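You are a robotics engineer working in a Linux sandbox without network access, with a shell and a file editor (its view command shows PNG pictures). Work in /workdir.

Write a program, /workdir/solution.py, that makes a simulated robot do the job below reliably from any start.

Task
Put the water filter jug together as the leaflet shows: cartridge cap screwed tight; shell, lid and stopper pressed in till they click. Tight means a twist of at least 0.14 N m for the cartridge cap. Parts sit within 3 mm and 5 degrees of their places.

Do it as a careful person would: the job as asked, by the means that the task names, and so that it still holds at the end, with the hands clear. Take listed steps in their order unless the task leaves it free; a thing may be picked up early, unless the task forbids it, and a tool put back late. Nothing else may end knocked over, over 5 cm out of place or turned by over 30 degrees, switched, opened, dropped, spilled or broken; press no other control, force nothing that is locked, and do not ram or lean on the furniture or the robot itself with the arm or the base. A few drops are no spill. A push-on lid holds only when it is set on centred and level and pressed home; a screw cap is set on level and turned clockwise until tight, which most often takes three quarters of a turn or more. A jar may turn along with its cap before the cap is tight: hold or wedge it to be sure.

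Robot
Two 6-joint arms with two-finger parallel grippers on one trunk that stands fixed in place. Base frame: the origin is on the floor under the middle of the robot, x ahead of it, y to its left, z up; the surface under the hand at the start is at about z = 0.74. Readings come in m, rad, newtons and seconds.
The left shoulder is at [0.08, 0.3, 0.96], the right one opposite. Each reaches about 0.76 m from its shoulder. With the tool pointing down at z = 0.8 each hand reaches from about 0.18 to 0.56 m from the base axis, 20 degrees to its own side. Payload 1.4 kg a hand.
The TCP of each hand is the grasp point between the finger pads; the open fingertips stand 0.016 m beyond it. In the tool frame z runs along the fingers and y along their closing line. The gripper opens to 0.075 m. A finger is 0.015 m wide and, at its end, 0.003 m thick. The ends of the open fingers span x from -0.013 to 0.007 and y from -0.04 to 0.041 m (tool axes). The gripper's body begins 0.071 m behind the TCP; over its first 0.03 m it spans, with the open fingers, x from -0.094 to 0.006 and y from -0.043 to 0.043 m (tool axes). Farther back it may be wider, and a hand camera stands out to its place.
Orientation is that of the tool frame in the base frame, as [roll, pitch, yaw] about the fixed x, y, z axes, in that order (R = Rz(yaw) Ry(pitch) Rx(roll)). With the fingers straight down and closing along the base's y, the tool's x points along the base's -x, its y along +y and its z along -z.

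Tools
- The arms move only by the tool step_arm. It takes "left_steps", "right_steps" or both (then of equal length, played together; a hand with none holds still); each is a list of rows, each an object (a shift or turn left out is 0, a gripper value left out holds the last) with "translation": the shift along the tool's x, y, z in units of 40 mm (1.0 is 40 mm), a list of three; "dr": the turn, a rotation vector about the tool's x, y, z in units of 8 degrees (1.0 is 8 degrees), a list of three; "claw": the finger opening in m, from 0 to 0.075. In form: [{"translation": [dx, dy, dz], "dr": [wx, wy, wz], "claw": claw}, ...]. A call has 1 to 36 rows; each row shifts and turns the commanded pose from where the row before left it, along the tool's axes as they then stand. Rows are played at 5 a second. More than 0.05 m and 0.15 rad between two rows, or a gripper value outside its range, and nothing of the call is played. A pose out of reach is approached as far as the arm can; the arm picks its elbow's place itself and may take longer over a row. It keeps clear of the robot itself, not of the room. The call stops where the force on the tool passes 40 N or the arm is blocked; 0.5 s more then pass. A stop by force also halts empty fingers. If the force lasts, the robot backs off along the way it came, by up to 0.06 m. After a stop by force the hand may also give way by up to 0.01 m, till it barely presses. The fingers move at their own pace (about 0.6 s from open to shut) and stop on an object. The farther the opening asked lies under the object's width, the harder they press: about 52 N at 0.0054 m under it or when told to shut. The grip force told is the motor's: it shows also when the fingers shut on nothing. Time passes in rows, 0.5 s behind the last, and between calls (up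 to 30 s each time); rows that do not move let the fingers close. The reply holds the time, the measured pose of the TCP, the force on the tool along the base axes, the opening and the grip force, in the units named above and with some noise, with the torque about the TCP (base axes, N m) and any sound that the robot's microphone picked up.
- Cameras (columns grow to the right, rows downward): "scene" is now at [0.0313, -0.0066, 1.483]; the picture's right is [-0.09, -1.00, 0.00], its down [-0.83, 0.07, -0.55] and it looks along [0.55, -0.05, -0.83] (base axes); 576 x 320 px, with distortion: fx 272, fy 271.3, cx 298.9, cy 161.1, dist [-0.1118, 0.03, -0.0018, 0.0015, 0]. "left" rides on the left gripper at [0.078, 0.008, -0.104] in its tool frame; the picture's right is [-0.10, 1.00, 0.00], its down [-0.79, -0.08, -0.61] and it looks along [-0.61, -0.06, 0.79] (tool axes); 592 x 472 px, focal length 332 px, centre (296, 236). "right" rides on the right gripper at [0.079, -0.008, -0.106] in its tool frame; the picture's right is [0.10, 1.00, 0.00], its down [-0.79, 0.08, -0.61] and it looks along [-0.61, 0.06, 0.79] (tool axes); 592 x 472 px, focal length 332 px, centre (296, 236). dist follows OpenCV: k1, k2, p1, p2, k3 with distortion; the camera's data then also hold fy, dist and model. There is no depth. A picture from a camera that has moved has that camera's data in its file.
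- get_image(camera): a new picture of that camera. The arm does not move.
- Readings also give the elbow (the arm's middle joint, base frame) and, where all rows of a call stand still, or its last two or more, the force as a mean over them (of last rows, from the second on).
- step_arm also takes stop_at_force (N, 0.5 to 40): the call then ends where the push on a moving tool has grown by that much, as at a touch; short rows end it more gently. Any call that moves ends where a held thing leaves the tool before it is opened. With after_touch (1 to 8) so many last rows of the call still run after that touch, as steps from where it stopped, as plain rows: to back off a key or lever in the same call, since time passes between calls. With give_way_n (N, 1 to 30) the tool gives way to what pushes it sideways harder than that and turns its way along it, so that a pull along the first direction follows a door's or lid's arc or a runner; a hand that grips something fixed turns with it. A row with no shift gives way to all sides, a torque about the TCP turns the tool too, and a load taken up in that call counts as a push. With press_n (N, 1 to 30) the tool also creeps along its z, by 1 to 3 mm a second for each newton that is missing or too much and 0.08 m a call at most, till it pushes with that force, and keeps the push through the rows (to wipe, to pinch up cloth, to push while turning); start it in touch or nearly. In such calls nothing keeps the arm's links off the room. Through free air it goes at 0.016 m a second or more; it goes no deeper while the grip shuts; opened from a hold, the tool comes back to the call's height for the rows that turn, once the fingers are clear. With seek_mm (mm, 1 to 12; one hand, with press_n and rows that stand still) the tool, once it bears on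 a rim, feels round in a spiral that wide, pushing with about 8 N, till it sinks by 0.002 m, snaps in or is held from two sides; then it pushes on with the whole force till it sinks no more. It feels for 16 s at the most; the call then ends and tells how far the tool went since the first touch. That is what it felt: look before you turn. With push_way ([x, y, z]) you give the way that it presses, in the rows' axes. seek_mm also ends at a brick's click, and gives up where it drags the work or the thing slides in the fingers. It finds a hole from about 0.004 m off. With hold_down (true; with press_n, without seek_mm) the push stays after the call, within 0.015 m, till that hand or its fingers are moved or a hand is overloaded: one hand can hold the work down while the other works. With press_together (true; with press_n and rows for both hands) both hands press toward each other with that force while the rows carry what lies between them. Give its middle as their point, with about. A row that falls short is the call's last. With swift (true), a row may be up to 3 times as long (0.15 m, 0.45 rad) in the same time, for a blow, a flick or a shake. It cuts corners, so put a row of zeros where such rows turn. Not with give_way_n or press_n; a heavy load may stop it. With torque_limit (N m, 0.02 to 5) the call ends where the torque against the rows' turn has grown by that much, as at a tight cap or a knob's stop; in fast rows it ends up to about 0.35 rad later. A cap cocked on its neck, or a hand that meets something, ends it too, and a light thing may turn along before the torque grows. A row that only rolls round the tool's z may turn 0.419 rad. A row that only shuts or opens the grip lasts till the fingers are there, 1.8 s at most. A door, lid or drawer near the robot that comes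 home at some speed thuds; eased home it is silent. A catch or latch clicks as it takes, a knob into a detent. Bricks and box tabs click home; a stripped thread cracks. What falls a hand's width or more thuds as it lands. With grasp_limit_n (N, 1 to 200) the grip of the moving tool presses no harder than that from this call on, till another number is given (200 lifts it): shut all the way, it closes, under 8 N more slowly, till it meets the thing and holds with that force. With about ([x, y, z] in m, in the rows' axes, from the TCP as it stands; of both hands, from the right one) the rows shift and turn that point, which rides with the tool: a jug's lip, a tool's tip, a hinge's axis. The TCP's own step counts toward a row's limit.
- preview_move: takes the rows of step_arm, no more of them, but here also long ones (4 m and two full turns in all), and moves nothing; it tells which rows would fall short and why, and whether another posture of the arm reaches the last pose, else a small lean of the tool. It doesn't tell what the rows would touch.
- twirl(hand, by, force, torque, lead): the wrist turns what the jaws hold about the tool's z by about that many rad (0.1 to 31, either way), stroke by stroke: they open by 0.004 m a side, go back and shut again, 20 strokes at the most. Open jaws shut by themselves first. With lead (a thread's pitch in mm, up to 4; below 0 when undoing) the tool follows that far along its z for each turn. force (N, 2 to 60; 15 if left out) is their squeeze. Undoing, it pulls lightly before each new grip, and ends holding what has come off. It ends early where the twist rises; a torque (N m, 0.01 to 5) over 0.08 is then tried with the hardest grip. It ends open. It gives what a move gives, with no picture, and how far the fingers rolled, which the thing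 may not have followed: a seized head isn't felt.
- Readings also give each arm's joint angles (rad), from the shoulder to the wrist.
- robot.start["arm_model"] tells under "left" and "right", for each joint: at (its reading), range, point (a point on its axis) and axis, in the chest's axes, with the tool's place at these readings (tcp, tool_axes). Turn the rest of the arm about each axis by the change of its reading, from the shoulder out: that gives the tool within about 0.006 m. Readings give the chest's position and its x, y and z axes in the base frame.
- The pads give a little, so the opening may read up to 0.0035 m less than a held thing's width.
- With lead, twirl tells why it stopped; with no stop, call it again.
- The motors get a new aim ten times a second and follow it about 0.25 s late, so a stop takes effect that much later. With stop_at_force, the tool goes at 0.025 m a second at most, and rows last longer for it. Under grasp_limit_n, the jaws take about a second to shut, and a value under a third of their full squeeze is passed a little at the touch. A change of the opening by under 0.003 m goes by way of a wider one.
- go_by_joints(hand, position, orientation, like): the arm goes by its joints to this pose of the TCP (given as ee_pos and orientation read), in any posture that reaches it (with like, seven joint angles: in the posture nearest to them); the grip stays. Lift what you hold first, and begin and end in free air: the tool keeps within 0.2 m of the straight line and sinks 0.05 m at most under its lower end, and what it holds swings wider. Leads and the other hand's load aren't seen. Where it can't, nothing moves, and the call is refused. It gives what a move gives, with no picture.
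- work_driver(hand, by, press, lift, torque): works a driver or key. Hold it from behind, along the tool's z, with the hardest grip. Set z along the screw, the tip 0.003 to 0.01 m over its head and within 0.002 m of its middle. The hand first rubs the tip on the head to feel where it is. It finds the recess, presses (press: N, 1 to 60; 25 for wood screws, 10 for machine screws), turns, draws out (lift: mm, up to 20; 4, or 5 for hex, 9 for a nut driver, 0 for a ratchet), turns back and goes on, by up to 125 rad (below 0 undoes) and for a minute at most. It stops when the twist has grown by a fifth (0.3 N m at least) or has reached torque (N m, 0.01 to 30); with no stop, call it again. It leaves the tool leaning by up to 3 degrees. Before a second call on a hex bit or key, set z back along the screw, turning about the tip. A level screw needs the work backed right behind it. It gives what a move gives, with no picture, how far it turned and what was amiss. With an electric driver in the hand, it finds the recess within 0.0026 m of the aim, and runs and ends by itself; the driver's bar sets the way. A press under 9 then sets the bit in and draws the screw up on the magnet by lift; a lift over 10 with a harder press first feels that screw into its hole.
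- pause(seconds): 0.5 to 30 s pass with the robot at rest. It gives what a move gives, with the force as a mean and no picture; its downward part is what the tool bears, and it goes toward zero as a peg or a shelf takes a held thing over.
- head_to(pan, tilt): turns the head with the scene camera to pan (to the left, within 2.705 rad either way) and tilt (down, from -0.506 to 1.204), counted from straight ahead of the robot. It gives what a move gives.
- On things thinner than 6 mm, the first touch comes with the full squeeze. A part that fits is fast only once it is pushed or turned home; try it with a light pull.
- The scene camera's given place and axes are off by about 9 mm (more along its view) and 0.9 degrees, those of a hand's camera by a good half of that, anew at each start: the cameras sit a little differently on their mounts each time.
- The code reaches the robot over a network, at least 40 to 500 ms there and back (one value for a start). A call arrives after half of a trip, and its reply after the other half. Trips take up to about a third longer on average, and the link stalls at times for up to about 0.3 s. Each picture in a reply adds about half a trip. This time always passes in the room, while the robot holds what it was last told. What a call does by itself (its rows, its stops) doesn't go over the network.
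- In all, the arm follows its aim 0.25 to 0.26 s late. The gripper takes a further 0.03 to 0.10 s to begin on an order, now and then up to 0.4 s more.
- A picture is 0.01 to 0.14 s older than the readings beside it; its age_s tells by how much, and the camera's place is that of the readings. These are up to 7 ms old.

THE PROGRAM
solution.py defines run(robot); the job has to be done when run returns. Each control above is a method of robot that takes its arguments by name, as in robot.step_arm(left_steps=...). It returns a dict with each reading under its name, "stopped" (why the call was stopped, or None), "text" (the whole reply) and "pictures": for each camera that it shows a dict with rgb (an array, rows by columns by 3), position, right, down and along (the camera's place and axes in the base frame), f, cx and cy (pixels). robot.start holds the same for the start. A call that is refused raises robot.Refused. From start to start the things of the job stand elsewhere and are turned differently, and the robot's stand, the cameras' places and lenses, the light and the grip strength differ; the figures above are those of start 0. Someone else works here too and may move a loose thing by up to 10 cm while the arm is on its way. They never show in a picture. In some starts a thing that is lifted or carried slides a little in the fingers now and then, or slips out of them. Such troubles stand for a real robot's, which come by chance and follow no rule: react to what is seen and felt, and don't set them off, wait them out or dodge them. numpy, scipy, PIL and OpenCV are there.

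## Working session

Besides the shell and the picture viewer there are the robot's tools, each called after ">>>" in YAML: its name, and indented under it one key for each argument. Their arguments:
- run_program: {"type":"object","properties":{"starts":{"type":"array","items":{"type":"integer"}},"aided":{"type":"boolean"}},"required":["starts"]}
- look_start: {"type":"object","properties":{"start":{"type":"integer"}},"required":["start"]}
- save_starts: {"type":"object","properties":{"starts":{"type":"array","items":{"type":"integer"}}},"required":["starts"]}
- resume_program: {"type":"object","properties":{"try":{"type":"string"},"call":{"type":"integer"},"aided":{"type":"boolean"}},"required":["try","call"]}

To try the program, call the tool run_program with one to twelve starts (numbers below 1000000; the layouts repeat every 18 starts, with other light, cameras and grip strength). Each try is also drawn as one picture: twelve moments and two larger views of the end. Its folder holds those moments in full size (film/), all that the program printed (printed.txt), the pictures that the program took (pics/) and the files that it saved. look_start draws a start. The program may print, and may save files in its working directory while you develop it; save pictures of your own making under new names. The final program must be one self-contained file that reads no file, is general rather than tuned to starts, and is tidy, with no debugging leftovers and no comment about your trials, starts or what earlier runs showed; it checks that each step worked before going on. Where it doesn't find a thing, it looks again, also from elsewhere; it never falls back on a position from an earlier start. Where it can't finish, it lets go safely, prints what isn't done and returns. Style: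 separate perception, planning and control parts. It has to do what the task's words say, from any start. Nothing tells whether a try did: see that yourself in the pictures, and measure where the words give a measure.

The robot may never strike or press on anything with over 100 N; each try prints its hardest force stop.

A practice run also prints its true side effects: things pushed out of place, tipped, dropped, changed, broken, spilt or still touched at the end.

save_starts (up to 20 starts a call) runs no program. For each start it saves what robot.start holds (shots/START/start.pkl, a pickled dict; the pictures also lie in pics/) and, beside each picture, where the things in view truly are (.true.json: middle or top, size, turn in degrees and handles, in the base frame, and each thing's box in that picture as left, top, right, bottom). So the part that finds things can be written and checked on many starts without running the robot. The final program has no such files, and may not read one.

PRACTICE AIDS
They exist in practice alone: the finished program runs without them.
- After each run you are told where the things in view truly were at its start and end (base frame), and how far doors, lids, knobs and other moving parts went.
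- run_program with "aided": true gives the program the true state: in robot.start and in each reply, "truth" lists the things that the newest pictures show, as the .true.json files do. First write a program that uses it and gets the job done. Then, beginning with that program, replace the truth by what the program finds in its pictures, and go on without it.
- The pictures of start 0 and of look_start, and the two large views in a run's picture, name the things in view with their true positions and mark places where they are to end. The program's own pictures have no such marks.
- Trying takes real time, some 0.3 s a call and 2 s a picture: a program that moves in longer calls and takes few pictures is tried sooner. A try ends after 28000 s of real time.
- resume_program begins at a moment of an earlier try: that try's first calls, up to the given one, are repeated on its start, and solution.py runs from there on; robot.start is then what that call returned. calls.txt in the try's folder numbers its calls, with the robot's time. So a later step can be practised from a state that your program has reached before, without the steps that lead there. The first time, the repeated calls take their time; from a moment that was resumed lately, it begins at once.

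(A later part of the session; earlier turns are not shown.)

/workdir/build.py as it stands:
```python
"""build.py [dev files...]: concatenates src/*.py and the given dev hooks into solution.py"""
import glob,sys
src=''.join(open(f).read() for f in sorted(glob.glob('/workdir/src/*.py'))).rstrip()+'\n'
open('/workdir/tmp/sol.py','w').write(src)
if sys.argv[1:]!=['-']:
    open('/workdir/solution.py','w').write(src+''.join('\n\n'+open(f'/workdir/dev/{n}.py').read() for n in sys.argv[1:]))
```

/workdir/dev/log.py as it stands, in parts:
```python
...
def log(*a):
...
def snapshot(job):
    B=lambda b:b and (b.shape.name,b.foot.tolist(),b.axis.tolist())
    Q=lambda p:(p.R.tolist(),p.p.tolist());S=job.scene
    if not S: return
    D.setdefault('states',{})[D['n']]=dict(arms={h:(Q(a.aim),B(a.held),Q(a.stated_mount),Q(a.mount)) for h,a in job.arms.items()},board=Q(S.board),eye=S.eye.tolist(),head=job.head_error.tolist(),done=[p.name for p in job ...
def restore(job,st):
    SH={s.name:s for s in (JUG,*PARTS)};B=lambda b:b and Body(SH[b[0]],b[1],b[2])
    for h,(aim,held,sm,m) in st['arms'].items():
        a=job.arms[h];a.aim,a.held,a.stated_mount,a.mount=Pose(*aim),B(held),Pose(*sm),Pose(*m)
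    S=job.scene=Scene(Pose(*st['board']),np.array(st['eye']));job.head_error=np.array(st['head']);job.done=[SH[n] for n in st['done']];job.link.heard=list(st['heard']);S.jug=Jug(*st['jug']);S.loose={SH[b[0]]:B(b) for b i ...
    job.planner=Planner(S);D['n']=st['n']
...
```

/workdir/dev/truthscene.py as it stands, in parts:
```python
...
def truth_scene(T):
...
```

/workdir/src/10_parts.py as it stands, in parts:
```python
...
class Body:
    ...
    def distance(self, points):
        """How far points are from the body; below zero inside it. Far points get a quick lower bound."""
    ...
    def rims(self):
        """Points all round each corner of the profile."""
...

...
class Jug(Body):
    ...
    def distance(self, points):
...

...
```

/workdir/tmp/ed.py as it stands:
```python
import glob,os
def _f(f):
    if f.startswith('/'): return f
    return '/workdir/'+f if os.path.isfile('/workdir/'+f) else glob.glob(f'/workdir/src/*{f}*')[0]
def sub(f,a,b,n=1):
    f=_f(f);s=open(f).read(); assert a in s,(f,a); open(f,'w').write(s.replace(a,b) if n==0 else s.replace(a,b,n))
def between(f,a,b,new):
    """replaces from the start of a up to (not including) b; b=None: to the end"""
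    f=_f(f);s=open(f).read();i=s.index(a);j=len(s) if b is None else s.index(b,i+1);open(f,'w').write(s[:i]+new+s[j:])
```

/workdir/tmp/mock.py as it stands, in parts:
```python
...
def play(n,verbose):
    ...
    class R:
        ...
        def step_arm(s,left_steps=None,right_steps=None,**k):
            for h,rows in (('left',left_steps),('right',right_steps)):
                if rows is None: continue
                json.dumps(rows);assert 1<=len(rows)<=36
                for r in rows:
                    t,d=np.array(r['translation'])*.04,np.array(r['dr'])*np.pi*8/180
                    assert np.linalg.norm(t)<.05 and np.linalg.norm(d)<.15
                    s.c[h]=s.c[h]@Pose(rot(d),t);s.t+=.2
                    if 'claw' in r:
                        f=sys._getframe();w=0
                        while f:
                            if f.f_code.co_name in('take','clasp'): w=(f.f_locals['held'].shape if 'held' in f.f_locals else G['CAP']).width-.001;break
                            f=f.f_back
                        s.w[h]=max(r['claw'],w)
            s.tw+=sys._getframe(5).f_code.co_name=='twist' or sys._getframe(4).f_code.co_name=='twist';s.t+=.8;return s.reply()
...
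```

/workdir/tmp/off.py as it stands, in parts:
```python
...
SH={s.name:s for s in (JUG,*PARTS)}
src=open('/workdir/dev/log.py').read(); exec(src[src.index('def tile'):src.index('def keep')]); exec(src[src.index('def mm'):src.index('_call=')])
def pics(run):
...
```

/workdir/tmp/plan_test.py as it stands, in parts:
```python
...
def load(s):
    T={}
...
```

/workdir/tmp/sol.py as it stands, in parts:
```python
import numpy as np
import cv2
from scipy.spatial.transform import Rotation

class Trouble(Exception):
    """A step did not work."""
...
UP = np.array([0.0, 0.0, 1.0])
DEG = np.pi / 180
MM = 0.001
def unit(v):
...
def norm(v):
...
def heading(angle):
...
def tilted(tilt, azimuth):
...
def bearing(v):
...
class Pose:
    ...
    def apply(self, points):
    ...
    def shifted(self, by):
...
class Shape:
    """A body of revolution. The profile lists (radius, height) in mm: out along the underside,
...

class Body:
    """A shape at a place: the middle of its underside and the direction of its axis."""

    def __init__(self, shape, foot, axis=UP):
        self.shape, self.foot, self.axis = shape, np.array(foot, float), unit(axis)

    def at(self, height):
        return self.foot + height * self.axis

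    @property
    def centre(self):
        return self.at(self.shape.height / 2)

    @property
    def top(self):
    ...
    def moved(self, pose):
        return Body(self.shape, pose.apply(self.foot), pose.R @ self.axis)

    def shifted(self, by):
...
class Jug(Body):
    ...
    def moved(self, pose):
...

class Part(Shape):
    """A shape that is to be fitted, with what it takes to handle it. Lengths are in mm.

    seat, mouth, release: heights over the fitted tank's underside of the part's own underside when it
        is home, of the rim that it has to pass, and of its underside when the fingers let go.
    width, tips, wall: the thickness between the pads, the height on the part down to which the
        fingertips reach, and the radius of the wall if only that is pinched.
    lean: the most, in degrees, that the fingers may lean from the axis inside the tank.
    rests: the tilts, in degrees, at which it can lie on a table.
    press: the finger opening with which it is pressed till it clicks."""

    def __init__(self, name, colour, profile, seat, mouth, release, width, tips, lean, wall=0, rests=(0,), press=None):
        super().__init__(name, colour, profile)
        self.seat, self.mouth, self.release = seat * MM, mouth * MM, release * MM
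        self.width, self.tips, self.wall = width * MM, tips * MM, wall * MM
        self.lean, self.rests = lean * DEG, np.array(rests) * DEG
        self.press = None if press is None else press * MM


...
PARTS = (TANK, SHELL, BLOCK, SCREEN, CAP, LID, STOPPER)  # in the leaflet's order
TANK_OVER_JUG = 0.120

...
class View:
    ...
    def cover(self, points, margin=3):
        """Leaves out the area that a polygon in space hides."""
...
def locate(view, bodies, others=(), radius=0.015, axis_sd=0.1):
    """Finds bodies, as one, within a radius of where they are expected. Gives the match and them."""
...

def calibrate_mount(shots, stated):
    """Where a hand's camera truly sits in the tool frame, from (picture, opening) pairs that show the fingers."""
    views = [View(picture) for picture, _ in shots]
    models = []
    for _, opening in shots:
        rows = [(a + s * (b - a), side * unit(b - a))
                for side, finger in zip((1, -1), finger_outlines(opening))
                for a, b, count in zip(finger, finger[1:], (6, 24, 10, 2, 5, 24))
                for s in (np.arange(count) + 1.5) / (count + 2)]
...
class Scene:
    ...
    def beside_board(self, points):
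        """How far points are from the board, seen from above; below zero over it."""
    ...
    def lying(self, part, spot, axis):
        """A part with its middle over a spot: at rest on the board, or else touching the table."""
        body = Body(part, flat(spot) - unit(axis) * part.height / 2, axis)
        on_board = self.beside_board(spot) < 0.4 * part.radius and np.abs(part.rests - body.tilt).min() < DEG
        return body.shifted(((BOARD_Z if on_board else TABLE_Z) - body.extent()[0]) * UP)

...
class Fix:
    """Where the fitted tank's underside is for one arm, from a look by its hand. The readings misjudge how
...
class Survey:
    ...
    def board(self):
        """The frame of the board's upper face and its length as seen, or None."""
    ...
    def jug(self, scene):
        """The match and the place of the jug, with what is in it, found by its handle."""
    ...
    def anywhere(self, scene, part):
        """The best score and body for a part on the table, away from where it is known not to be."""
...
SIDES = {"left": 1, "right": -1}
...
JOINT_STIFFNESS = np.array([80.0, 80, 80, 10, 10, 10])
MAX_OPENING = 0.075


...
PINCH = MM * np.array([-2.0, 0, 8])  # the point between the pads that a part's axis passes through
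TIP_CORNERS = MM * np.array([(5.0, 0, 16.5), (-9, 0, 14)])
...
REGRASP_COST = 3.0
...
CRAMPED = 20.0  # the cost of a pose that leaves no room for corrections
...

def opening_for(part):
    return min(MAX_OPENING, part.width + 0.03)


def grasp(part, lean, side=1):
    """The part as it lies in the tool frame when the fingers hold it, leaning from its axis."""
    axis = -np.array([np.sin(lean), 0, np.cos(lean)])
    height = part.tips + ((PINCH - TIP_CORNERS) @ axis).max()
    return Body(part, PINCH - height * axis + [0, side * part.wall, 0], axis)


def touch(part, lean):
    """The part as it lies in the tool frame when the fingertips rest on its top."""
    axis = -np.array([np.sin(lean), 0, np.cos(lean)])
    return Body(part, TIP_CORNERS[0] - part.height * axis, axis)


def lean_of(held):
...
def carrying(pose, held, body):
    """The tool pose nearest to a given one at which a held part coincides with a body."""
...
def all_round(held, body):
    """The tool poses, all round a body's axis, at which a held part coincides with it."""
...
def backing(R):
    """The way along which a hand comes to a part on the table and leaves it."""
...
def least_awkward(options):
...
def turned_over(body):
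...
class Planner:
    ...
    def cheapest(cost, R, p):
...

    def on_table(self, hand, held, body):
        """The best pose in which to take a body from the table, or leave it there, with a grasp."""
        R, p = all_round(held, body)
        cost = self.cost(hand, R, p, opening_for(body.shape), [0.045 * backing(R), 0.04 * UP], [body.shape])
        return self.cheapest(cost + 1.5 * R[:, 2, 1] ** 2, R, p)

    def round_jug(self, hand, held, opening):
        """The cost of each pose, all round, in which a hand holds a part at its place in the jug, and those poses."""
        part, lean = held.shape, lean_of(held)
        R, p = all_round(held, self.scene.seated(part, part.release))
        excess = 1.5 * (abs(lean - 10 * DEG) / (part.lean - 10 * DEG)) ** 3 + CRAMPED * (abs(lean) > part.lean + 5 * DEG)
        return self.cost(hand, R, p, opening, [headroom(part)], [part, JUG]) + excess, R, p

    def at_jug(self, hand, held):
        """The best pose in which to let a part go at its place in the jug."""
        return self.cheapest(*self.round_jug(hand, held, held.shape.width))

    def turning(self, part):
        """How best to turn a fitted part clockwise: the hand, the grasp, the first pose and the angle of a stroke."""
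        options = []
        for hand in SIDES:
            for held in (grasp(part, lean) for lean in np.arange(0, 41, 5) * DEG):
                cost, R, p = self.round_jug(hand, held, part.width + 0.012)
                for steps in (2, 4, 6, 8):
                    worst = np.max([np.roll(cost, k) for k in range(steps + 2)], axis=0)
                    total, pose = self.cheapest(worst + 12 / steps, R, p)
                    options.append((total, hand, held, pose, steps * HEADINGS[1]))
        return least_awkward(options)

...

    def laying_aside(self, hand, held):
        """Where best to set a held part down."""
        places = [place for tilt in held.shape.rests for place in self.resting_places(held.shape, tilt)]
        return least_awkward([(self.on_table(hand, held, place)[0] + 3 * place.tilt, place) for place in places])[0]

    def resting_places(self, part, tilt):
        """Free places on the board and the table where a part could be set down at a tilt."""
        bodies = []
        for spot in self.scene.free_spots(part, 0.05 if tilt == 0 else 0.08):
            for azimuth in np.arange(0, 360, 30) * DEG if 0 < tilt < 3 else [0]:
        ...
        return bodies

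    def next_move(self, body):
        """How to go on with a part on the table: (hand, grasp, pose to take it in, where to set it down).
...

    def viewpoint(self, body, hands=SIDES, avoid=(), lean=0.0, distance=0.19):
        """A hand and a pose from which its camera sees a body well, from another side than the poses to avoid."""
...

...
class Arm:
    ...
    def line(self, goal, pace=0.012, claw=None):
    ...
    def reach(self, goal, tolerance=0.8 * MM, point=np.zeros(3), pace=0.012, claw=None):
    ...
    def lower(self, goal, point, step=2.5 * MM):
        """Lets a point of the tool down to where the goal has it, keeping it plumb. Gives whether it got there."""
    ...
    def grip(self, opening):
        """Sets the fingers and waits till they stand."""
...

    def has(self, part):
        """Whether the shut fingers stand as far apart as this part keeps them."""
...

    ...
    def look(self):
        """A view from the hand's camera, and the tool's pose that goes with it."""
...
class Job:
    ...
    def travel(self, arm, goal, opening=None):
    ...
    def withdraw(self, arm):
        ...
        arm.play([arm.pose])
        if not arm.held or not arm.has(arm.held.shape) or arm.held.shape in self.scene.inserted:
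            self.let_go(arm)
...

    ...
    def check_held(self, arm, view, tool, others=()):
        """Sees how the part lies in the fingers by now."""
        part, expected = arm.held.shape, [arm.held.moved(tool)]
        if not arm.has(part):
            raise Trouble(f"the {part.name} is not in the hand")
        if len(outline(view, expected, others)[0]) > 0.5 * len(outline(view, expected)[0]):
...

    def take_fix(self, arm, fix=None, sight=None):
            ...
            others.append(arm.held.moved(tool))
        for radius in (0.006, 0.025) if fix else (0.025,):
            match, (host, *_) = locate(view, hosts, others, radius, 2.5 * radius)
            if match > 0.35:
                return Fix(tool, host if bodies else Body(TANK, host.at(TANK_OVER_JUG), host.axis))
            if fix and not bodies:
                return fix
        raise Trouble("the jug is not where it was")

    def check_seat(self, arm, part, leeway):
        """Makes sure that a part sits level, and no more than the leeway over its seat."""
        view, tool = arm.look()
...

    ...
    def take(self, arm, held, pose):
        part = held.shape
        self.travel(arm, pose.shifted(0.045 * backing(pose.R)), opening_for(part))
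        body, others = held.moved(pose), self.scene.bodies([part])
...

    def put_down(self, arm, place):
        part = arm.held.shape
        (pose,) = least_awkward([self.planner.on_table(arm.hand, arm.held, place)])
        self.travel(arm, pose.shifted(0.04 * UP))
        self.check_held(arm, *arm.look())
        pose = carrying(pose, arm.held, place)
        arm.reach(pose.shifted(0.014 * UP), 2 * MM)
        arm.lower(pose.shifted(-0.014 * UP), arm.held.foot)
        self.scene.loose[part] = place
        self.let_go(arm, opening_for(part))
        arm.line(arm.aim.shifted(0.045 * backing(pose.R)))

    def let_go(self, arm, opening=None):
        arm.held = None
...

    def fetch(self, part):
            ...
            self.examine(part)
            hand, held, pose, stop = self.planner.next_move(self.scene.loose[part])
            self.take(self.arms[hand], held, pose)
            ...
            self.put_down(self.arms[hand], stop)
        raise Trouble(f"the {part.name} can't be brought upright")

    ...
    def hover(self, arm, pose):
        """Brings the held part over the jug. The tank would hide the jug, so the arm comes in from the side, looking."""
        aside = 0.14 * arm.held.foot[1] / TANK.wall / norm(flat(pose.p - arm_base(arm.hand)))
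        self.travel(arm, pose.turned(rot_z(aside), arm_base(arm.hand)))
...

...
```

```bash
cd /workdir; ./lg 010_start21 60 116 "TROUBLE|STOPPED|examine 0|take 0|SURVEY|check_held|put_down" | cut -c1-130; echo; ./lg 010_start20 30 150 "TROUBLE|STOPPED|lower|FIX|TRUTH" | cut -c1-150 | head -40
```

```text
[69 t95] SURVEY shell [542 -244] block [409 -178] screen [378 -370] cap [536 -161] lid [318 310] stopper [467 327]
[71 t100] examine 0.76 shell c[540.7 -239.3 774.3] ax[1.3 1.3] tilt1.8 moved [-1.8 5 -3.2]
[73 t102] take 0.08 shell c[532.8 -259.8 810 ] ax[-1.9 1.4] tilt2.4 moved [-9.8 -15.5 32.5]
[73 t102] TROUBLE in take : the shell is not where it was
[80 t113] SURVEY shell [560 -331] block [409 -178] screen [378 -370] cap [536 -161] lid [318 310] stopper [467 327]
[82 t115] SURVEY shell [560 -331] block [409 -178] screen [378 -370] cap [536 -161] lid [318 310] stopper [467 327]
[84 t120] examine 0.81 shell c[552.8 -319.7 774.9] ax[1.4 1 ] tilt1.7 moved [-8.2 12.1 -2.6]
[86 t122] take 0.76 shell c[554.4 -319.9 774 ] ax[1.5 0.4] tilt1.6 moved [-6.5 11.9 -3.5]
[88 t124] take 0.69 shell c[554.3 -318.6 772.7] ax[1.7 0.5] tilt1.8 moved [-0 1.3 -1.2]
[93 t132] STOPPED stopped in row 6 (right hand): the held thing left the tool; the commanded pose is now the measured one
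[93 t132] TROUBLE in take : the arm was stopped (stopped in row 6 (right hand): the held thing left the tool; the commanded pose i
[100 t142] SURVEY shell [551 -322] block [409 -178] screen [378 -370] cap [536 -161] lid [318 310] stopper [467 327]
[102 t144] SURVEY shell [551 -322] block [409 -178] screen [378 -370] cap [536 -161] lid [318 310] stopper [467 327]
[104 t149] examine 0.80 shell c[547.1 -314.5 773.9] ax[1.6 1.1] tilt1.9 moved [-4.1 8.3 -3.6]
[106 t151] take 0.76 shell c[548.5 -313.2 773.5] ax[1.5 0.6] tilt1.6 moved [-2.7 9.6 -4 ]
[108 t153] take 0.68 shell c[549 -312.7 773.7] ax[1.5 0.6] tilt1.6 moved [0.5 0.4 0.2]
[115 t161] check_held 0.59 shell c[544.8 -313.5 803.8] ax[2.6 0.7] tilt2.7 moved [-0.8 0.1 -0.2]

[37 t68] FIX [442.5 141.1 876.6] [-1.2 -0.1] held foot [-67.5 -108 64.7] tilt 2.5 | in hand [29.9 -52.1 71.2] lean 25.2 side -3.2
[37 t68] TRUTH jug [442 139.5] -90.0 | 
[39 t71] FIX [444.7 141.7 874.8] [-1.2 0 ] held foot [-35.9 -57.8 69.3] tilt 1.1 | in hand [29.9 -52.1 71.3] lean 25.2 side -3.2
[39 t71] TRUTH jug [442 139.5] -90.0 | 
[44 t78] FIX [445.6 154.3 896.3] [-1.3 -0.1] held foot [-0.9 -11.6 35.6] tilt 0.4 | in hand [29.9 -52.1 71.4] lean 25.2 side -3.2
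[44 t78] TRUTH jug [442 139.5] -90.0 | tank [-1 2.5 57 ] y-110 t0
[48 t83] lower True miss [0.9 -0.2 -4.2] -> [0.6 -0.3 0.6]
[56 t90] lower True miss [-1.2 1 -7.7] -> [0.1 -0.5 0.4]
[61 t95] lower False miss [0.1 -0.5 -45.6] -> [-1.9 0.5 -30.1]
[64 t99] FIX [446.9 151.5 888.4] [-1.2 -0.2] held foot [-2.7 3.3 66.4] tilt 0.4 | in hand [29.9 -52.2 71.2] lean 25.3 side -3.1
[64 t99] TRUTH jug [442 139.5] -90.0 | tank [-2 15.5 80 ] y-110 t1
[69 t105] lower True miss [0.2 -0.1 -3.8] -> [-0.3 -0.2 0.1]
[72 t108] lower True miss [-0.3 -0.2 -7.9] -> [0.2 0.4 0.3]
[75 t111] lower False miss [0.2 0.4 -45.7] -> [-2.2 0 -38 ]
[78 t114] FIX [446.6 150.6 890.5] [-1.2 -0.1] held foot [-2.1 1 57 ] tilt 0.6 | in hand [30 -52.1 71.3] lean 25.3 side -3.2
[78 t114] TRUTH jug [442 139.5] -90.0 | tank [-1 13.5 73 ] y-110 t1
[81 t117] lower True miss [0.9 -0.2 -2.7] -> [1.2 -0.1 -0 ]
[89 t125] lower True miss [-1.4 0.2 -8.6] -> [0.1 -0 1 ]
[93 t129] lower False miss [0.1 -0 -45 ] -> [-2.7 1.1 -36.2]
[96 t132] FIX [450.3 145.2 881.3] [-1.2 -0.2] held foot [-3.5 5.6 68.2] tilt 0.3 | in hand [30 -52.1 71.3] lean 25.3 side -3.2
[96 t132] TRUTH jug [442 139.5] -90.0 | tank [1 11.5 75 ] y-110 t1
[101 t138] lower True miss [0.3 -0.1 -2.5] -> [0.3 0.1 2.9]
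[103 t140] lower True miss [0.3 0.1 -5.1] -> [0.4 -0.3 1.2]
[106 t143] lower False miss [0.4 -0.3 -44.8] -> [-1.8 -0 -40.6]
[109 t146] FIX [450.1 145.4 880.3] [-1.1 -0.1] held foot [0.1 1.2 60.4] tilt 0.2 | in hand [30 -52.1 71.3] lean 25.3 side -3.2
[109 t146] TRUTH jug [442.4 140.5] -91.0 | tank [3.6 5.5 66 ] y-110 t1
[114 t152] lower True miss [0.7 -0.1 -2.6] -> [-0.7 0.6 -0 ]
[120 t157] lower True miss [0.2 -0.3 -6.8] -> [-0.6 -1 -0 ]
[123 t160] lower False miss [-0.6 -1 -46 ] -> [-1 0.5 -41.8]
[126 t163] FIX [449.5 142.2 880 ] [-1.1 -0.2] held foot [-0 2.2 59.9] tilt 0.1 | in hand [30 -52.1 71.3] lean 25.3 side -3.2
[126 t163] TRUTH jug [442.4 140.5] -91.0 | tank [3.6 5.5 65 ] y-110 t1
[132 t170] lower True miss [0.1 -0.4 -3.8] -> [-0 -0.3 0 ]
[136 t174] lower True miss [-0 -0.3 -8 ] -> [-0 0.2 1.1]
[144 t181] lower True miss [-0 0.2 -44.9] -> [0.4 -0.3 0.2]
[148 t186] FIX [449.3 140.1 875.1] [-0.6 -0.5] 
[148 t186] TRUTH jug [442.4 140.5] -91.0 | tank [2.6 0.5 0 ] y-110 t0
```

```bash
cd /workdir/tmp; python - <<'E'
from ed import *
sub('00_','import numpy as np\nimport cv2\n','import copy\n\nimport cv2\nimport numpy as np\n')
between('10_','class Body:','    def at(self','''class Body:
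    """A shape at a place: the middle of its underside and the direction of its axis. A held one also has a grip."""

    def __init__(self, shape, foot, axis=UP, grip=None):
        self.shape, self.foot, self.axis, self.grip = shape, np.array(foot, float), unit(axis), grip

''')
sub('10_','return Body(self.shape, pose.apply(self.foot), pose.R @ self.axis)','return Body(self.shape, pose.apply(self.foot), pose.R @ self.axis, self.grip)')
sub('00_','import copy\n\n','')
between('10_','class Part(Shape)','TANK_OVER_JUG','''class Grip:
    """A way to pinch a part, in mm and degrees.

    width: the thickness between the pads.
    height: the height on the part to which the fingertips reach.
    leans: the angles that the fingers may make with the part's axis. Without them, the middle of the pads
        is at that height, and the fingers may come from any side.
    wall: the radius of the wall, if only that is pinched."""

    def __init__(self, width, height, leans=None, wall=0):
        self.width, self.height, self.wall = width * MM, height * MM, wall * MM
        self.any_side = leans is None
        self.leans = np.array(leans or range(-180, 180, 15)) * DEG
        self.opening = min(MAX_OPENING, self.width + 0.03)


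class Part(Shape):
    """A shape that is to be fitted, with what it takes to handle it, in mm and degrees.

    seat, mouth, release: heights over the fitted tank's underside of the part's own underside when it
        is home, of the rim that it has to pass, and of its underside when the fingers let go.
    grips: first the one with which it is fitted, then one with which it can be turned over.
    lean: the most that the fingers may lean from the axis inside the tank.
    rests, rights: the tilts at which it can lie on a table, and some from which it rights itself.
    press: the finger opening with which it is pressed till it clicks."""

    def __init__(self, name, colour, profile, seat, mouth, release, grips, lean, rests, rights, press=None):
        super().__init__(name, colour, profile)
        self.seat, self.mouth, self.release = seat * MM, mouth * MM, release * MM
        self.grips, self.lean = grips, lean * DEG
        self.rests, self.rights = np.array(rests) * DEG, np.array(rights) * DEG
        self.press = None if press is None else press * MM


MAX_OPENING = 0.075
FROM_ABOVE = (-70, -60, -50, -45, -40, -30, -15, 0, 10, 15, 20, 25, 30, 35, 40, 45, 50, 55, 60, 70)
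FROM_BELOW = (125, 135, 145, 160, 180, 200, 215, 225, 235)

JUG = Shape("jug", "glass", [(0, 0), (60.6, 0), (64.8, 170), (62.1, 170), (57.6, 4, 0), (0, 4)])
TANK = Part("tank", "white",
            [(26.3, 2.2, 0), (50, 0, 0), (55.1, 4.2), (58.3, 50), (67, 50), (67, 53), (57.5, 53), (58, 72), (55.3, 72),
             (52.6, 4.5, 0), (26.3, 3)],
            seat=0, mouth=50, release=0, grips=(Grip(3, 58.5, FROM_ABOVE, wall=56.5), Grip(29.5, 14, FROM_BELOW, wall=41)),
            lean=45, rests=(0, 75, 180), rights=(30,))
SHELL = Part("cartridge shell", "blue",
             [(0, 0), (24.2, 0.6), (25.4, 3, 0), (25.3, 37.8), (31, 37.8), (31, 41.8), (25.3, 41.8), (25.4, 75), (22.6, 75),
              (22.6, 3, 0), (0, 3)],
             seat=-34.3, mouth=3, release=-24, grips=(Grip(50.6, 57, FROM_ABOVE), Grip(62, 39.8)),
             lean=38, rests=(0, 81, 180), rights=(12,), press=44)
BLOCK = Part("carbon block", "black",
             [(0, 0), (21, 0.8), (21.1, 2, 0), (21.1, 60, 0), (21, 61.1), (0, 62)],
             seat=-30.3, mouth=41, release=-1, grips=(Grip(42, 44, FROM_ABOVE), Grip(42, 31)),
             lean=45, rests=(0, 90), rights=(12,))
SCREEN = Part("screen", "white",
              [(0, 0), (20.8, 0, 0), (21.3, 0.4), (21.3, 2.5), (5.8, 2.5), (5.8, 17.9, 0), (5.4, 18.9), (0, 19)],
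              seat=32, mouth=41, release=32.5, grips=(Grip(11.4, 7, FROM_ABOVE), Grip(42.6, 1.2)),
              lean=45, rests=(0, 134), rights=(25, 55))
CAP = Part("cartridge cap", "white",
           [(0, 23, 0), (26.7, 23, 0), (26.7, 0), (30.05, 0), (30.15, 23.7, 0), (29.5, 25), (0, 26.7)],
           seat=30.5, mouth=41, release=35, grips=(Grip(59, 10.5, FROM_ABOVE), Grip(59, 13)),
           lean=36, rests=(0, 90, 180), rights=(30,))
LID = Part("lid", "blue",
           [(18.4, 10.9), (52.2, 7.9, 0), (52.2, 0), (54.4, 0), (54.4, 8.9), (60, 8.9), (60, 11.8), (42, 13.4, 0), (22.4, 14.5),
            (22.4, 28), (18.4, 28)],
           seat=64.7, mouth=72, release=65, grips=(Grip(43.8, 17, FROM_ABOVE), Grip(2.5, 6, FROM_BELOW, wall=53.3)),
           lean=45, rests=(0, 180), rights=(25, 72), press=36)
STOPPER = Part("stopper", "white",
               [(0, 0), (16.5, 0), (16.5, 9.8), (22, 9.8), (21.8, 12.3), (8.8, 12.7), (8.8, 27, 0), (8.3, 28.6), (0, 28.6)],
               seat=83.4, mouth=92.7, release=84, grips=(Grip(17.6, 15.5, FROM_ABOVE), Grip(44, 11)),
               lean=45, rests=(0, 61, 129), rights=(20, 42), press=0)
PARTS = (TANK, SHELL, BLOCK, SCREEN, CAP, LID, STOPPER)  # in the leaflet's order
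''')
sub('40_','MAX_OPENING = 0.075\n','')
sub('30_','''        on_board = self.beside_board(spot) < 0.4 * part.radius and np.abs(part.rests - body.tilt).min() < DEG
''','''        at_rest = np.abs(part.rests - body.tilt).min() < DEG
        on_board = self.beside_board(spot) < (0.4 if at_rest else -1) * part.radius
''')
between('50_','def opening_for','def touch(','''def grasp(part, grip, lean, side=1):
    """The part as it lies in the tool frame when the fingers hold it, leaning from its axis."""
    axis = -np.array([np.sin(lean), 0, np.cos(lean)])
    height = grip.height + (0 if grip.any_side else max((PINCH - TIP_CORNERS) @ axis, key=lambda depth: depth * np.cos(lean)))
    return Body(part, PINCH - height * axis + [0, side * grip.wall, 0], axis, grip)


def grasps_of(part):
    return [(hand, grasp(part, grip, lean, side)) for hand in SIDES for grip in part.grips
            for side in ((1, -1) if grip.wall else (1,)) for lean in grip.leans]


''')
between('50_','    def on_table(','    def round_jug','''    def on_table(self, hand, held, body):
        """The best pose in which to take a body from the table, or leave it there, with a grasp."""
        alike = [body, turned_over(body)] if body.shape is BLOCK else [body]
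        R, p = (np.concatenate(column) for column in zip(*(all_round(held, other) for other in alike)))
        cost = self.cost(hand, R, p, held.grip.opening, [0.045 * backing(R), 0.04 * UP], [body.shape])
        return self.cheapest(cost + 1.5 * R[:, 2, 1] ** 2, R, p)

''')
between('50_','    def at_jug(','    def turning','''    def at_jug(self, hand, held):
        """The best pose in which to let a part go at its place in the jug."""
        if held.grip is not held.shape.grips[0]:
            return np.inf, None
        return self.cheapest(*self.round_jug(hand, held, held.grip.width))

''')
sub('50_','grasp(part, lean) for lean in np.arange(0, 41, 5) * DEG','grasp(part, part.grips[0], lean) for lean in np.arange(0, 41, 5) * DEG')
sub('50_','self.round_jug(hand, held, part.width + 0.012)','self.round_jug(hand, held, held.grip.width + 0.012)')
between('50_','    def laying_aside(','    def resting_places','''    def laying_aside(self, hand, held):
        """Where to set a held part down: upright if that can be done, or else in any way."""
        for tilt in (*held.shape.rests, *np.arange(20, 180, 20) * DEG):
            options = [(self.on_table(hand, held, place)[0], place) for place in self.resting_places(held.shape, tilt)]
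            if any(np.isfinite(cost) for cost, _ in options):
                break
        return least_awkward(options)[0]

''')
between('50_','    def next_move(','    def viewpoint','''    def onward(self, grasps, outlay):
        """For each hand and grasp: what it costs to get the part from there into the jug, and where it has to be
        set down for a new grasp, if anywhere. The search ends once the outlay for a grasp and this cost are low."""
        part = grasps[0][1].shape
        onward, stops = np.array([self.at_jug(hand, held)[0] for hand, held in grasps]), [None] * len(grasps)
        places, leaving, taking, upright = [], [], [], []
        for effort, tilt in enumerate(sorted([*part.rests, *part.rights]), 1):
            if (outlay + onward).min() < min(effort * (REGRASP_COST + 2), CRAMPED):
                break
            for place in self.resting_places(part, tilt):
                costs = np.array([self.on_table(hand, held, place)[0] for hand, held in grasps])
                places.append(place)
                leaving.append(costs + (1 + 3 * tilt) * (tilt in part.rights))
                upright += [(place.centre, costs)] * int(tilt == 0)
                taking.append(min(upright, key=lambda spot: norm(spot[0] - place.centre))[1] if tilt in part.rights else costs)
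            for _ in range(4 if places else 0):
                via = np.array(leaving) + REGRASP_COST + (np.array(taking) + onward).min(1, keepdims=True)
                for g in np.flatnonzero(via.min(0) < onward):
                    onward[g], stops[g] = via[:, g].min(), places[via[:, g].argmin()]
        return onward, stops

    def picking(self, body):
        """How best to take a part from the table: the hand, the grasp and the pose."""
        grasps = grasps_of(body.shape)
        outlay, poses = zip(*(self.on_table(hand, held, body) for hand, held in grasps))
        total = np.array(outlay) + self.onward(grasps, np.array(outlay))[0]
        return least_awkward([(cost, hand, held, pose) for cost, (hand, held), pose in zip(total, grasps, poses)])

    def next_stop(self, hand, held):
        """Where a held part has to be set down for a new grasp; None if it can go straight into the jug."""
        grasps = [(hand, held)] + grasps_of(held.shape)
        onward, stops = self.onward(grasps, np.r_[0, np.full(len(grasps) - 1, np.inf)])
        return stops[0] if np.isfinite(onward[0]) else self.laying_aside(hand, held)

''')
between('60_','    def has(','    def calibrate','''    def has(self, grip):
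        """Whether the shut fingers stand as far apart as they should in a grip."""
        return max(grip.width - 0.006, 0.0004) < self.opening < grip.width + (0.011 if grip.wall else 0.005)

''')
sub('70_','arm.has(arm.held.shape)','arm.has(arm.held.grip)')
sub('70_','if not arm.has(part):\n            raise Trouble(f"the {part.name} is not in','if not arm.has(arm.held.grip):\n            raise Trouble(f"the {part.name} is not in')
sub('70_','arm.has(part)','arm.has(held.grip)',0)
sub('70_','backing(pose.R)), opening_for(part))','backing(pose.R)), held.grip.opening)')
between('70_','    def put_down(','    def let_go','''    def put_down(self, arm, place):
        (pose,) = least_awkward([self.planner.on_table(arm.hand, arm.held, place)])
        body = arm.held.moved(pose)
        self.travel(arm, pose.shifted(0.04 * UP))
        self.check_held(arm, *arm.look())
        pose = carrying(pose, arm.held, body)
        arm.reach(pose.shifted(0.014 * UP), 2 * MM)
        arm.lower(pose.shifted(-0.014 * UP), arm.held.centre)
        self.scene.loose[place.shape] = self.scene.lying(place.shape, place.centre, UP) if will_right(place) else place
        self.let_go(arm, body.grip.opening)
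        arm.line(arm.aim.shifted(0.045 * backing(pose.R)))

''')
sub('70_','self.scene.lying(place.shape, place.centre, UP) if will_right(place) else place','place')
between('70_','            hand, held, pose, stop = self.planner.next_move','        raise Trouble(f"the {part.name} can','''            hand, held, pose = self.planner.picking(self.scene.loose[part])
            arm = self.arms[hand]
            self.take(arm, held, pose)
            stop = self.planner.next_stop(hand, arm.held)
            if stop is None:
                return arm
            self.put_down(arm, stop)
''')
sub('70_','/ TANK.wall /','/ TANK.grips[0].wall /')
sub('70_','part.width + 0.012','held.grip.width + 0.012')
sub('70_','part.tips','held.grip.height')
between('70_','''        for radius in (0.006, 0.025) if fix''','    def check_seat','''        for radius in (0.006, 0.025) if fix else (0.025,):
            match, (host, *_) = locate(view, hosts, others, radius, 2.5 * radius)
            found = Fix(tool, host if bodies else Body(TANK, host.at(TANK_OVER_JUG), host.axis))
            if match > 0.35 and (bodies or norm(found.origin - guess.origin) < radius + 0.015 * (not fix)):
                return found
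            if fix and not bodies:  # the tank in the hand hides the jug
                return fix
        raise Trouble("the jug is not where it was")

''')
sub('dev/log.py',"B=lambda b:b and (b.shape.name,b.foot.tolist(),b.axis.tolist())","B=lambda b:b and (b.shape.name,b.foot.tolist(),b.axis.tolist(),b.shape.grips.index(b.grip) if b.grip else 0)")
sub('dev/log.py',"B=lambda b:b and Body(SH[b[0]],b[1],b[2])","B=lambda b:b and Body(SH[b[0]],b[1],b[2],SH[b[0]].grips[b[3] if len(b)>3 else 0])")
sub('tmp/mock.py',"w=(f.f_locals['held'].shape if 'held' in f.f_locals else G['CAP']).width-.001","w=f.f_locals['held'].grip.width-.001")
E
cat > cover.py <<'E'
"""cover.py: plans for each part of each layout"""
import sys,json,glob,time
from sol import *
exec(open('/workdir/dev/truthscene.py').read())
def scene_of(n):
    return truth_scene({t['name']:t for f in glob.glob(f'/workdir/shots/{n}/pics/*.true.json') for t in json.load(open(f))['things']})
def chain(sc,part):
    P=Planner(sc);out=[];worst=0
    for _ in range(6):
        try: hand,held,pose=P.picking(sc.loose[part])
        except Trouble: return ' '.join(out+['DEAD']),np.inf
        c=P.on_table(hand,held,sc.loose[part])[0];stop=P.next_stop(hand,held)
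        c2=P.at_jug(hand,held)[0] if stop is None else P.on_table(hand,held,stop)[0];worst=max(worst,c,c2)
        out.append(f"{hand[0]}{'' if held.grip is part.grips[0] else 'W'}{lean_of(held)/DEG:.0f}({c:.0f})>{'J' if stop is None else int(round(stop.tilt/DEG))}({c2:.0f})")
        if stop is None: return ' '.join(out),worst
        sc.loose[part]=sc.lying(part,stop.centre,UP) if np.abs(part.rights-stop.tilt).min()<DEG else stop
    return ' '.join(out+['LOOP']),np.inf
if __name__=='__main__':
  for n in map(int,sys.argv[1:]):
    sc=scene_of(n);t0=time.time();res=[]
    for part in PARTS:
        txt,w=chain(sc,part)
        if ' ' in txt or w>4: res.append(f'{part.name.split()[-1]}: {txt}')
        del sc.loose[part];sc.inserted.append(part)
    print(n,f'{time.time()-t0:.0f}s',' | '.join(res),flush=True)
E
cd ..; python build.py truthscene log; cd tmp; export OMP_NUM_THREADS=1; (python cover.py 0 1 2 3 4 5 6 7 8 > p1.txt 2>&1 &  python cover.py 9 10 11 12 13 14 15 16 17 > p2.txt 2>&1; wait); cat p1.txt p2.txt
```

```text
0 6s shell: r50(0)>0(0) l25(0)>J(2)
1 53s block: r60(2)>0(0) l25(0)>J(1) | screen: r70(0)>25(0) l20(0)>J(0)
2 12s shell: l-45(0)>0(0) l20(0)>J(1) | cap: l45(3)>0(0) l20(0)>J(1)
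3 2s 
4 13s block: r-60(0)>0(0) l30(0)>J(1)
5 5s shell: r55(0)>0(0) l20(0)>J(1)
6 18s shell: r40(0)>0(0) l25(0)>J(2) | block: r55(2)>0(0) l30(0)>J(1) | cap: r15(0)>0(0) l20(0)>J(1)
7 46s shell: r-45(0)>0(0) l25(0)>J(2) | screen: r70(0)>25(0) l30(0)>J(1)
8 50s block: rW-75(3)>12(4) r35(0)>J(2)
9 81s shell: r45(0)>0(0) l20(0)>J(2) | block: rW-105(1)>90(0) r45(2)>J(3)
10 2s 
11 13s block: r55(1)>0(0) r25(0)>J(1) | cap: r-40(1)>0(1) r20(0)>J(1)
12 2s 
13 2s 
14 34s shell: l-45(0)>0(0) l20(0)>J(1) | screen: r-60(4)>25(0) l20(0)>J(0) | lid: l-45(0)>0(1) l20(0)>J(0)
15 11s block: r-60(0)>0(1) r30(0)>J(1)
16 2s cap: r40(0)>J(4)
17 10s block: r-60(0)>0(1) r35(0)>J(2)
```

```bash
cd /workdir/tmp; python - <<'E'
from ed import *
between('50_','    def onward(','    def viewpoint','''    def picking(self, body):
        """How best to take a part from the table: the hand, the grasp and the pose. If it can't go straight into
        the jug with ease, also places where it may be set down for a new grasp, each with the cost of going on."""
        part, grasps = body.shape, grasps_of(body.shape)
        outlay, poses = zip(*(self.on_table(hand, held, body) for hand, held in grasps))
        onward = np.array([self.at_jug(hand, held)[0] for hand, held in grasps])
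        places, leaving, taking, upright, from_there = [], [], [], [], []
        for effort, tilt in enumerate(sorted([*part.rests, *part.rights]), 1):
            if (outlay + onward).min() < min(effort * (REGRASP_COST + 2), CRAMPED):
                break
            for place in self.resting_places(part, tilt):
                costs = np.array([self.on_table(hand, held, place)[0] for hand, held in grasps])
                places.append(place)
                leaving.append(costs)
                if tilt == 0:
                    upright.append((place.centre, costs))
                elif tilt in part.rights:
                    costs = min(upright, key=lambda spot: norm(spot[0] - place.centre))[1] + 1 + 3 * tilt
                taking.append(costs)
            for _ in range(4 if places else 0):
                from_there = REGRASP_COST + (taking + onward).min(1)
                onward = np.minimum(onward, (leaving + from_there[:, None]).min(0))
        (hand, held), pose = least_awkward(list(zip(outlay + onward, grasps, poses)))
        return hand, held, pose, list(zip(from_there, places))

    def next_stop(self, hand, held, stops):
        """Where a held part is best set down for a new grasp; None if it is to go straight into the jug."""
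        return least_awkward([(self.at_jug(hand, held)[0], None)]
                             + [(self.on_table(hand, held, place)[0] + cost, place) for cost, place in stops])[0]

''')
sub('70_','hand, held, pose = self.planner.picking','hand, held, pose, stops = self.planner.picking')
sub('70_','next_stop(hand, arm.held)','next_stop(hand, arm.held, stops)')
sub('10_','''FROM_ABOVE = (-70, -60, -50, -45, -40, -30, -15, 0, 10, 15, 20, 25, 30, 35, 40, 45, 50, 55, 60, 70)
''','''FROM_ABOVE = (-50, -45, -40, -30, -15, 0, 10, 15, 20, 25, 30, 35, 40, 45, 50, 55)
OVER_A_DISC = (*FROM_ABOVE, 60, 70)
OVER_AN_END = (-70, -60, *OVER_A_DISC)
''')
for a,b in (('Grip(50.6, 57','OVER_AN_END'),('Grip(42, 44','OVER_AN_END'),('Grip(59, 10.5','OVER_AN_END'),('Grip(11.4, 7','OVER_A_DISC'),('Grip(43.8, 17','OVER_A_DISC'),('Grip(17.6, 15.5','OVER_A_DISC')):
    sub('10_',a+', FROM_ABOVE',a+', '+b)
sub('tmp/cover.py','hand,held,pose=P','hand,held,pose,stops=P');sub('tmp/cover.py','next_stop(hand,held)','next_stop(hand,held,stops)')
E
cat > cover2.py <<'E'
"""cover2.py seed count: parts in random rests and places"""
from cover import *
rng=np.random.default_rng(int(sys.argv[1]))
for part in PARTS:
  if len(sys.argv)>3 and part.name.split()[-1] not in sys.argv[3:]: continue
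  for tilt in part.rests:
    res=[];t0=time.time()
    for k in range(int(sys.argv[2])):
        n=int(rng.integers(18));sc=scene_of(n)
        for p in PARTS[:PARTS.index(part)]: del sc.loose[p];sc.inserted.append(p)
        c=sc.loose.pop(part).centre
        while True:
            s=c+rng.uniform(0,.1)*heading(rng.uniform(0,7));az=rng.uniform(-np.pi,np.pi);b=sc.lying(part,s,tilted(tilt,az))
            if sc.distance(b.rims(),ground=False).min()>.005 and sc.distance(b.rims()).min()>-.001 and -.17<s[0]-sc.board.p[0]<.19: break
        sc.loose[part]=b;txt,w=chain(sc,part)
        if w>20 or k==0: res.append(f'[{n} {(s[:2]*100).astype(int)} az{az/DEG:.0f}] {txt}')
    print(part.name,round(tilt/DEG),f'{time.time()-t0:.0f}s',*res,sep='\n    ' if 0 else ' ',flush=True)
E
cd ..; python build.py truthscene log; cd tmp; export OMP_NUM_THREADS=1; cat > t.py <<'E'
from cover import *
for n in (7,14,2,5):
    sc=scene_of(n);del sc.loose[TANK];sc.inserted.append(TANK);b=sc.loose[SHELL]
    sc.loose[SHELL]=sc.lying(SHELL,b.centre,tilted(81*DEG,bearing(b.axis)+np.pi));t0=time.time()
    print(n,round(bearing(b.axis)/DEG),chain(sc,SHELL),time.time()-t0,flush=True)
E
(python t.py > p1.txt 2>&1; python cover.py 14 >> p1.txt; timeout 400 python cover2.py 1 3 cap lid stopper >> p1.txt 2>&1) &  timeout 560 python cover2.py 1 3 tank screen shell block > p2.txt 2>&1; wait; cat p1.txt p2.txt
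```

```text
7 175 ('rW120(1)>81(0) r55(0)>0(0) l25(0)>J(2)', 2.258715599395168) 9.100861310958862
14 179 ('rW105(0)>81(0) r35(1)>J(3)', 3.4211732747376926) 7.588195323944092
2 101 ('r50(0)>0(0) l20(0)>J(1)', 1.423446043625051) 2.535675287246704
5 -83 ('r-45(0)>0(0) l25(0)>J(2)', 1.6127924906511413) 1.8308215141296387
14 16s shell: l-45(0)>0(0) l20(0)>J(1) | screen: l70(5)>25(1) l20(0)>J(0) | lid: l-45(0)>0(1) l20(0)>J(0)
cartridge cap 0 3s [8 [ 62 -23] az162] r30(0)>J(1)
cartridge cap 90 35s [7 [ 47 -22] az104] r50(1)>0(0) l25(1)>J(1)
cartridge cap 180 83s [1 [50 -8] az-80] rW-135(1)>90(1) r45(1)>0(0) l15(0)>J(0)
lid 0 0s [2 [35 40] az-86] l20(0)>J(0)
lid 180 37s [13 [29 25] az-111] lW135(0)>72(1) l25(0)>J(0)
stopper 0 0s [2 [59 50] az62] l30(0)>J(0)
stopper 61 38s [9 [27 14] az-142] l70(2)>20(0) l25(0)>J(0)
tank 0 1s [8 [61 14] az118] l35(0)>J(1)
tank 75 1s [2 [44 36] az-5] DEAD
tank 180 14s [8 [58 13] az-158] lW-125(0)>75(0) l35(0)>J(1) [16 [47 32] az50] DEAD
cartridge shell 0 3s [0 [58  9] az97] l35(2)>J(3)
cartridge shell 81 20s [10 [ 36 -19] az-57] r60(1)>0(1) l20(0)>J(1)
cartridge shell 180 59s [4 [54 -6] az-134] rW-135(1)>81(4) l-40(1)>0(0) l20(0)>J(1)
carbon block 0 48s [2 [29  9] az-67] l25(0)>J(1) [1 [29 14] az2] DEAD
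carbon block 90 12s [14 [ 38 -22] az-38] r-60(0)>0(0) l30(0)>J(1)
screen 0 1s [6 [ 44 -12] az-2] l30(0)>J(1)
screen 134 142s [7 [ 63 -20] az-86] DEAD [4 [31 -2] az47] rW150(25)>134(0) rW105(1)>55(1) r30(0)>J(1)
```

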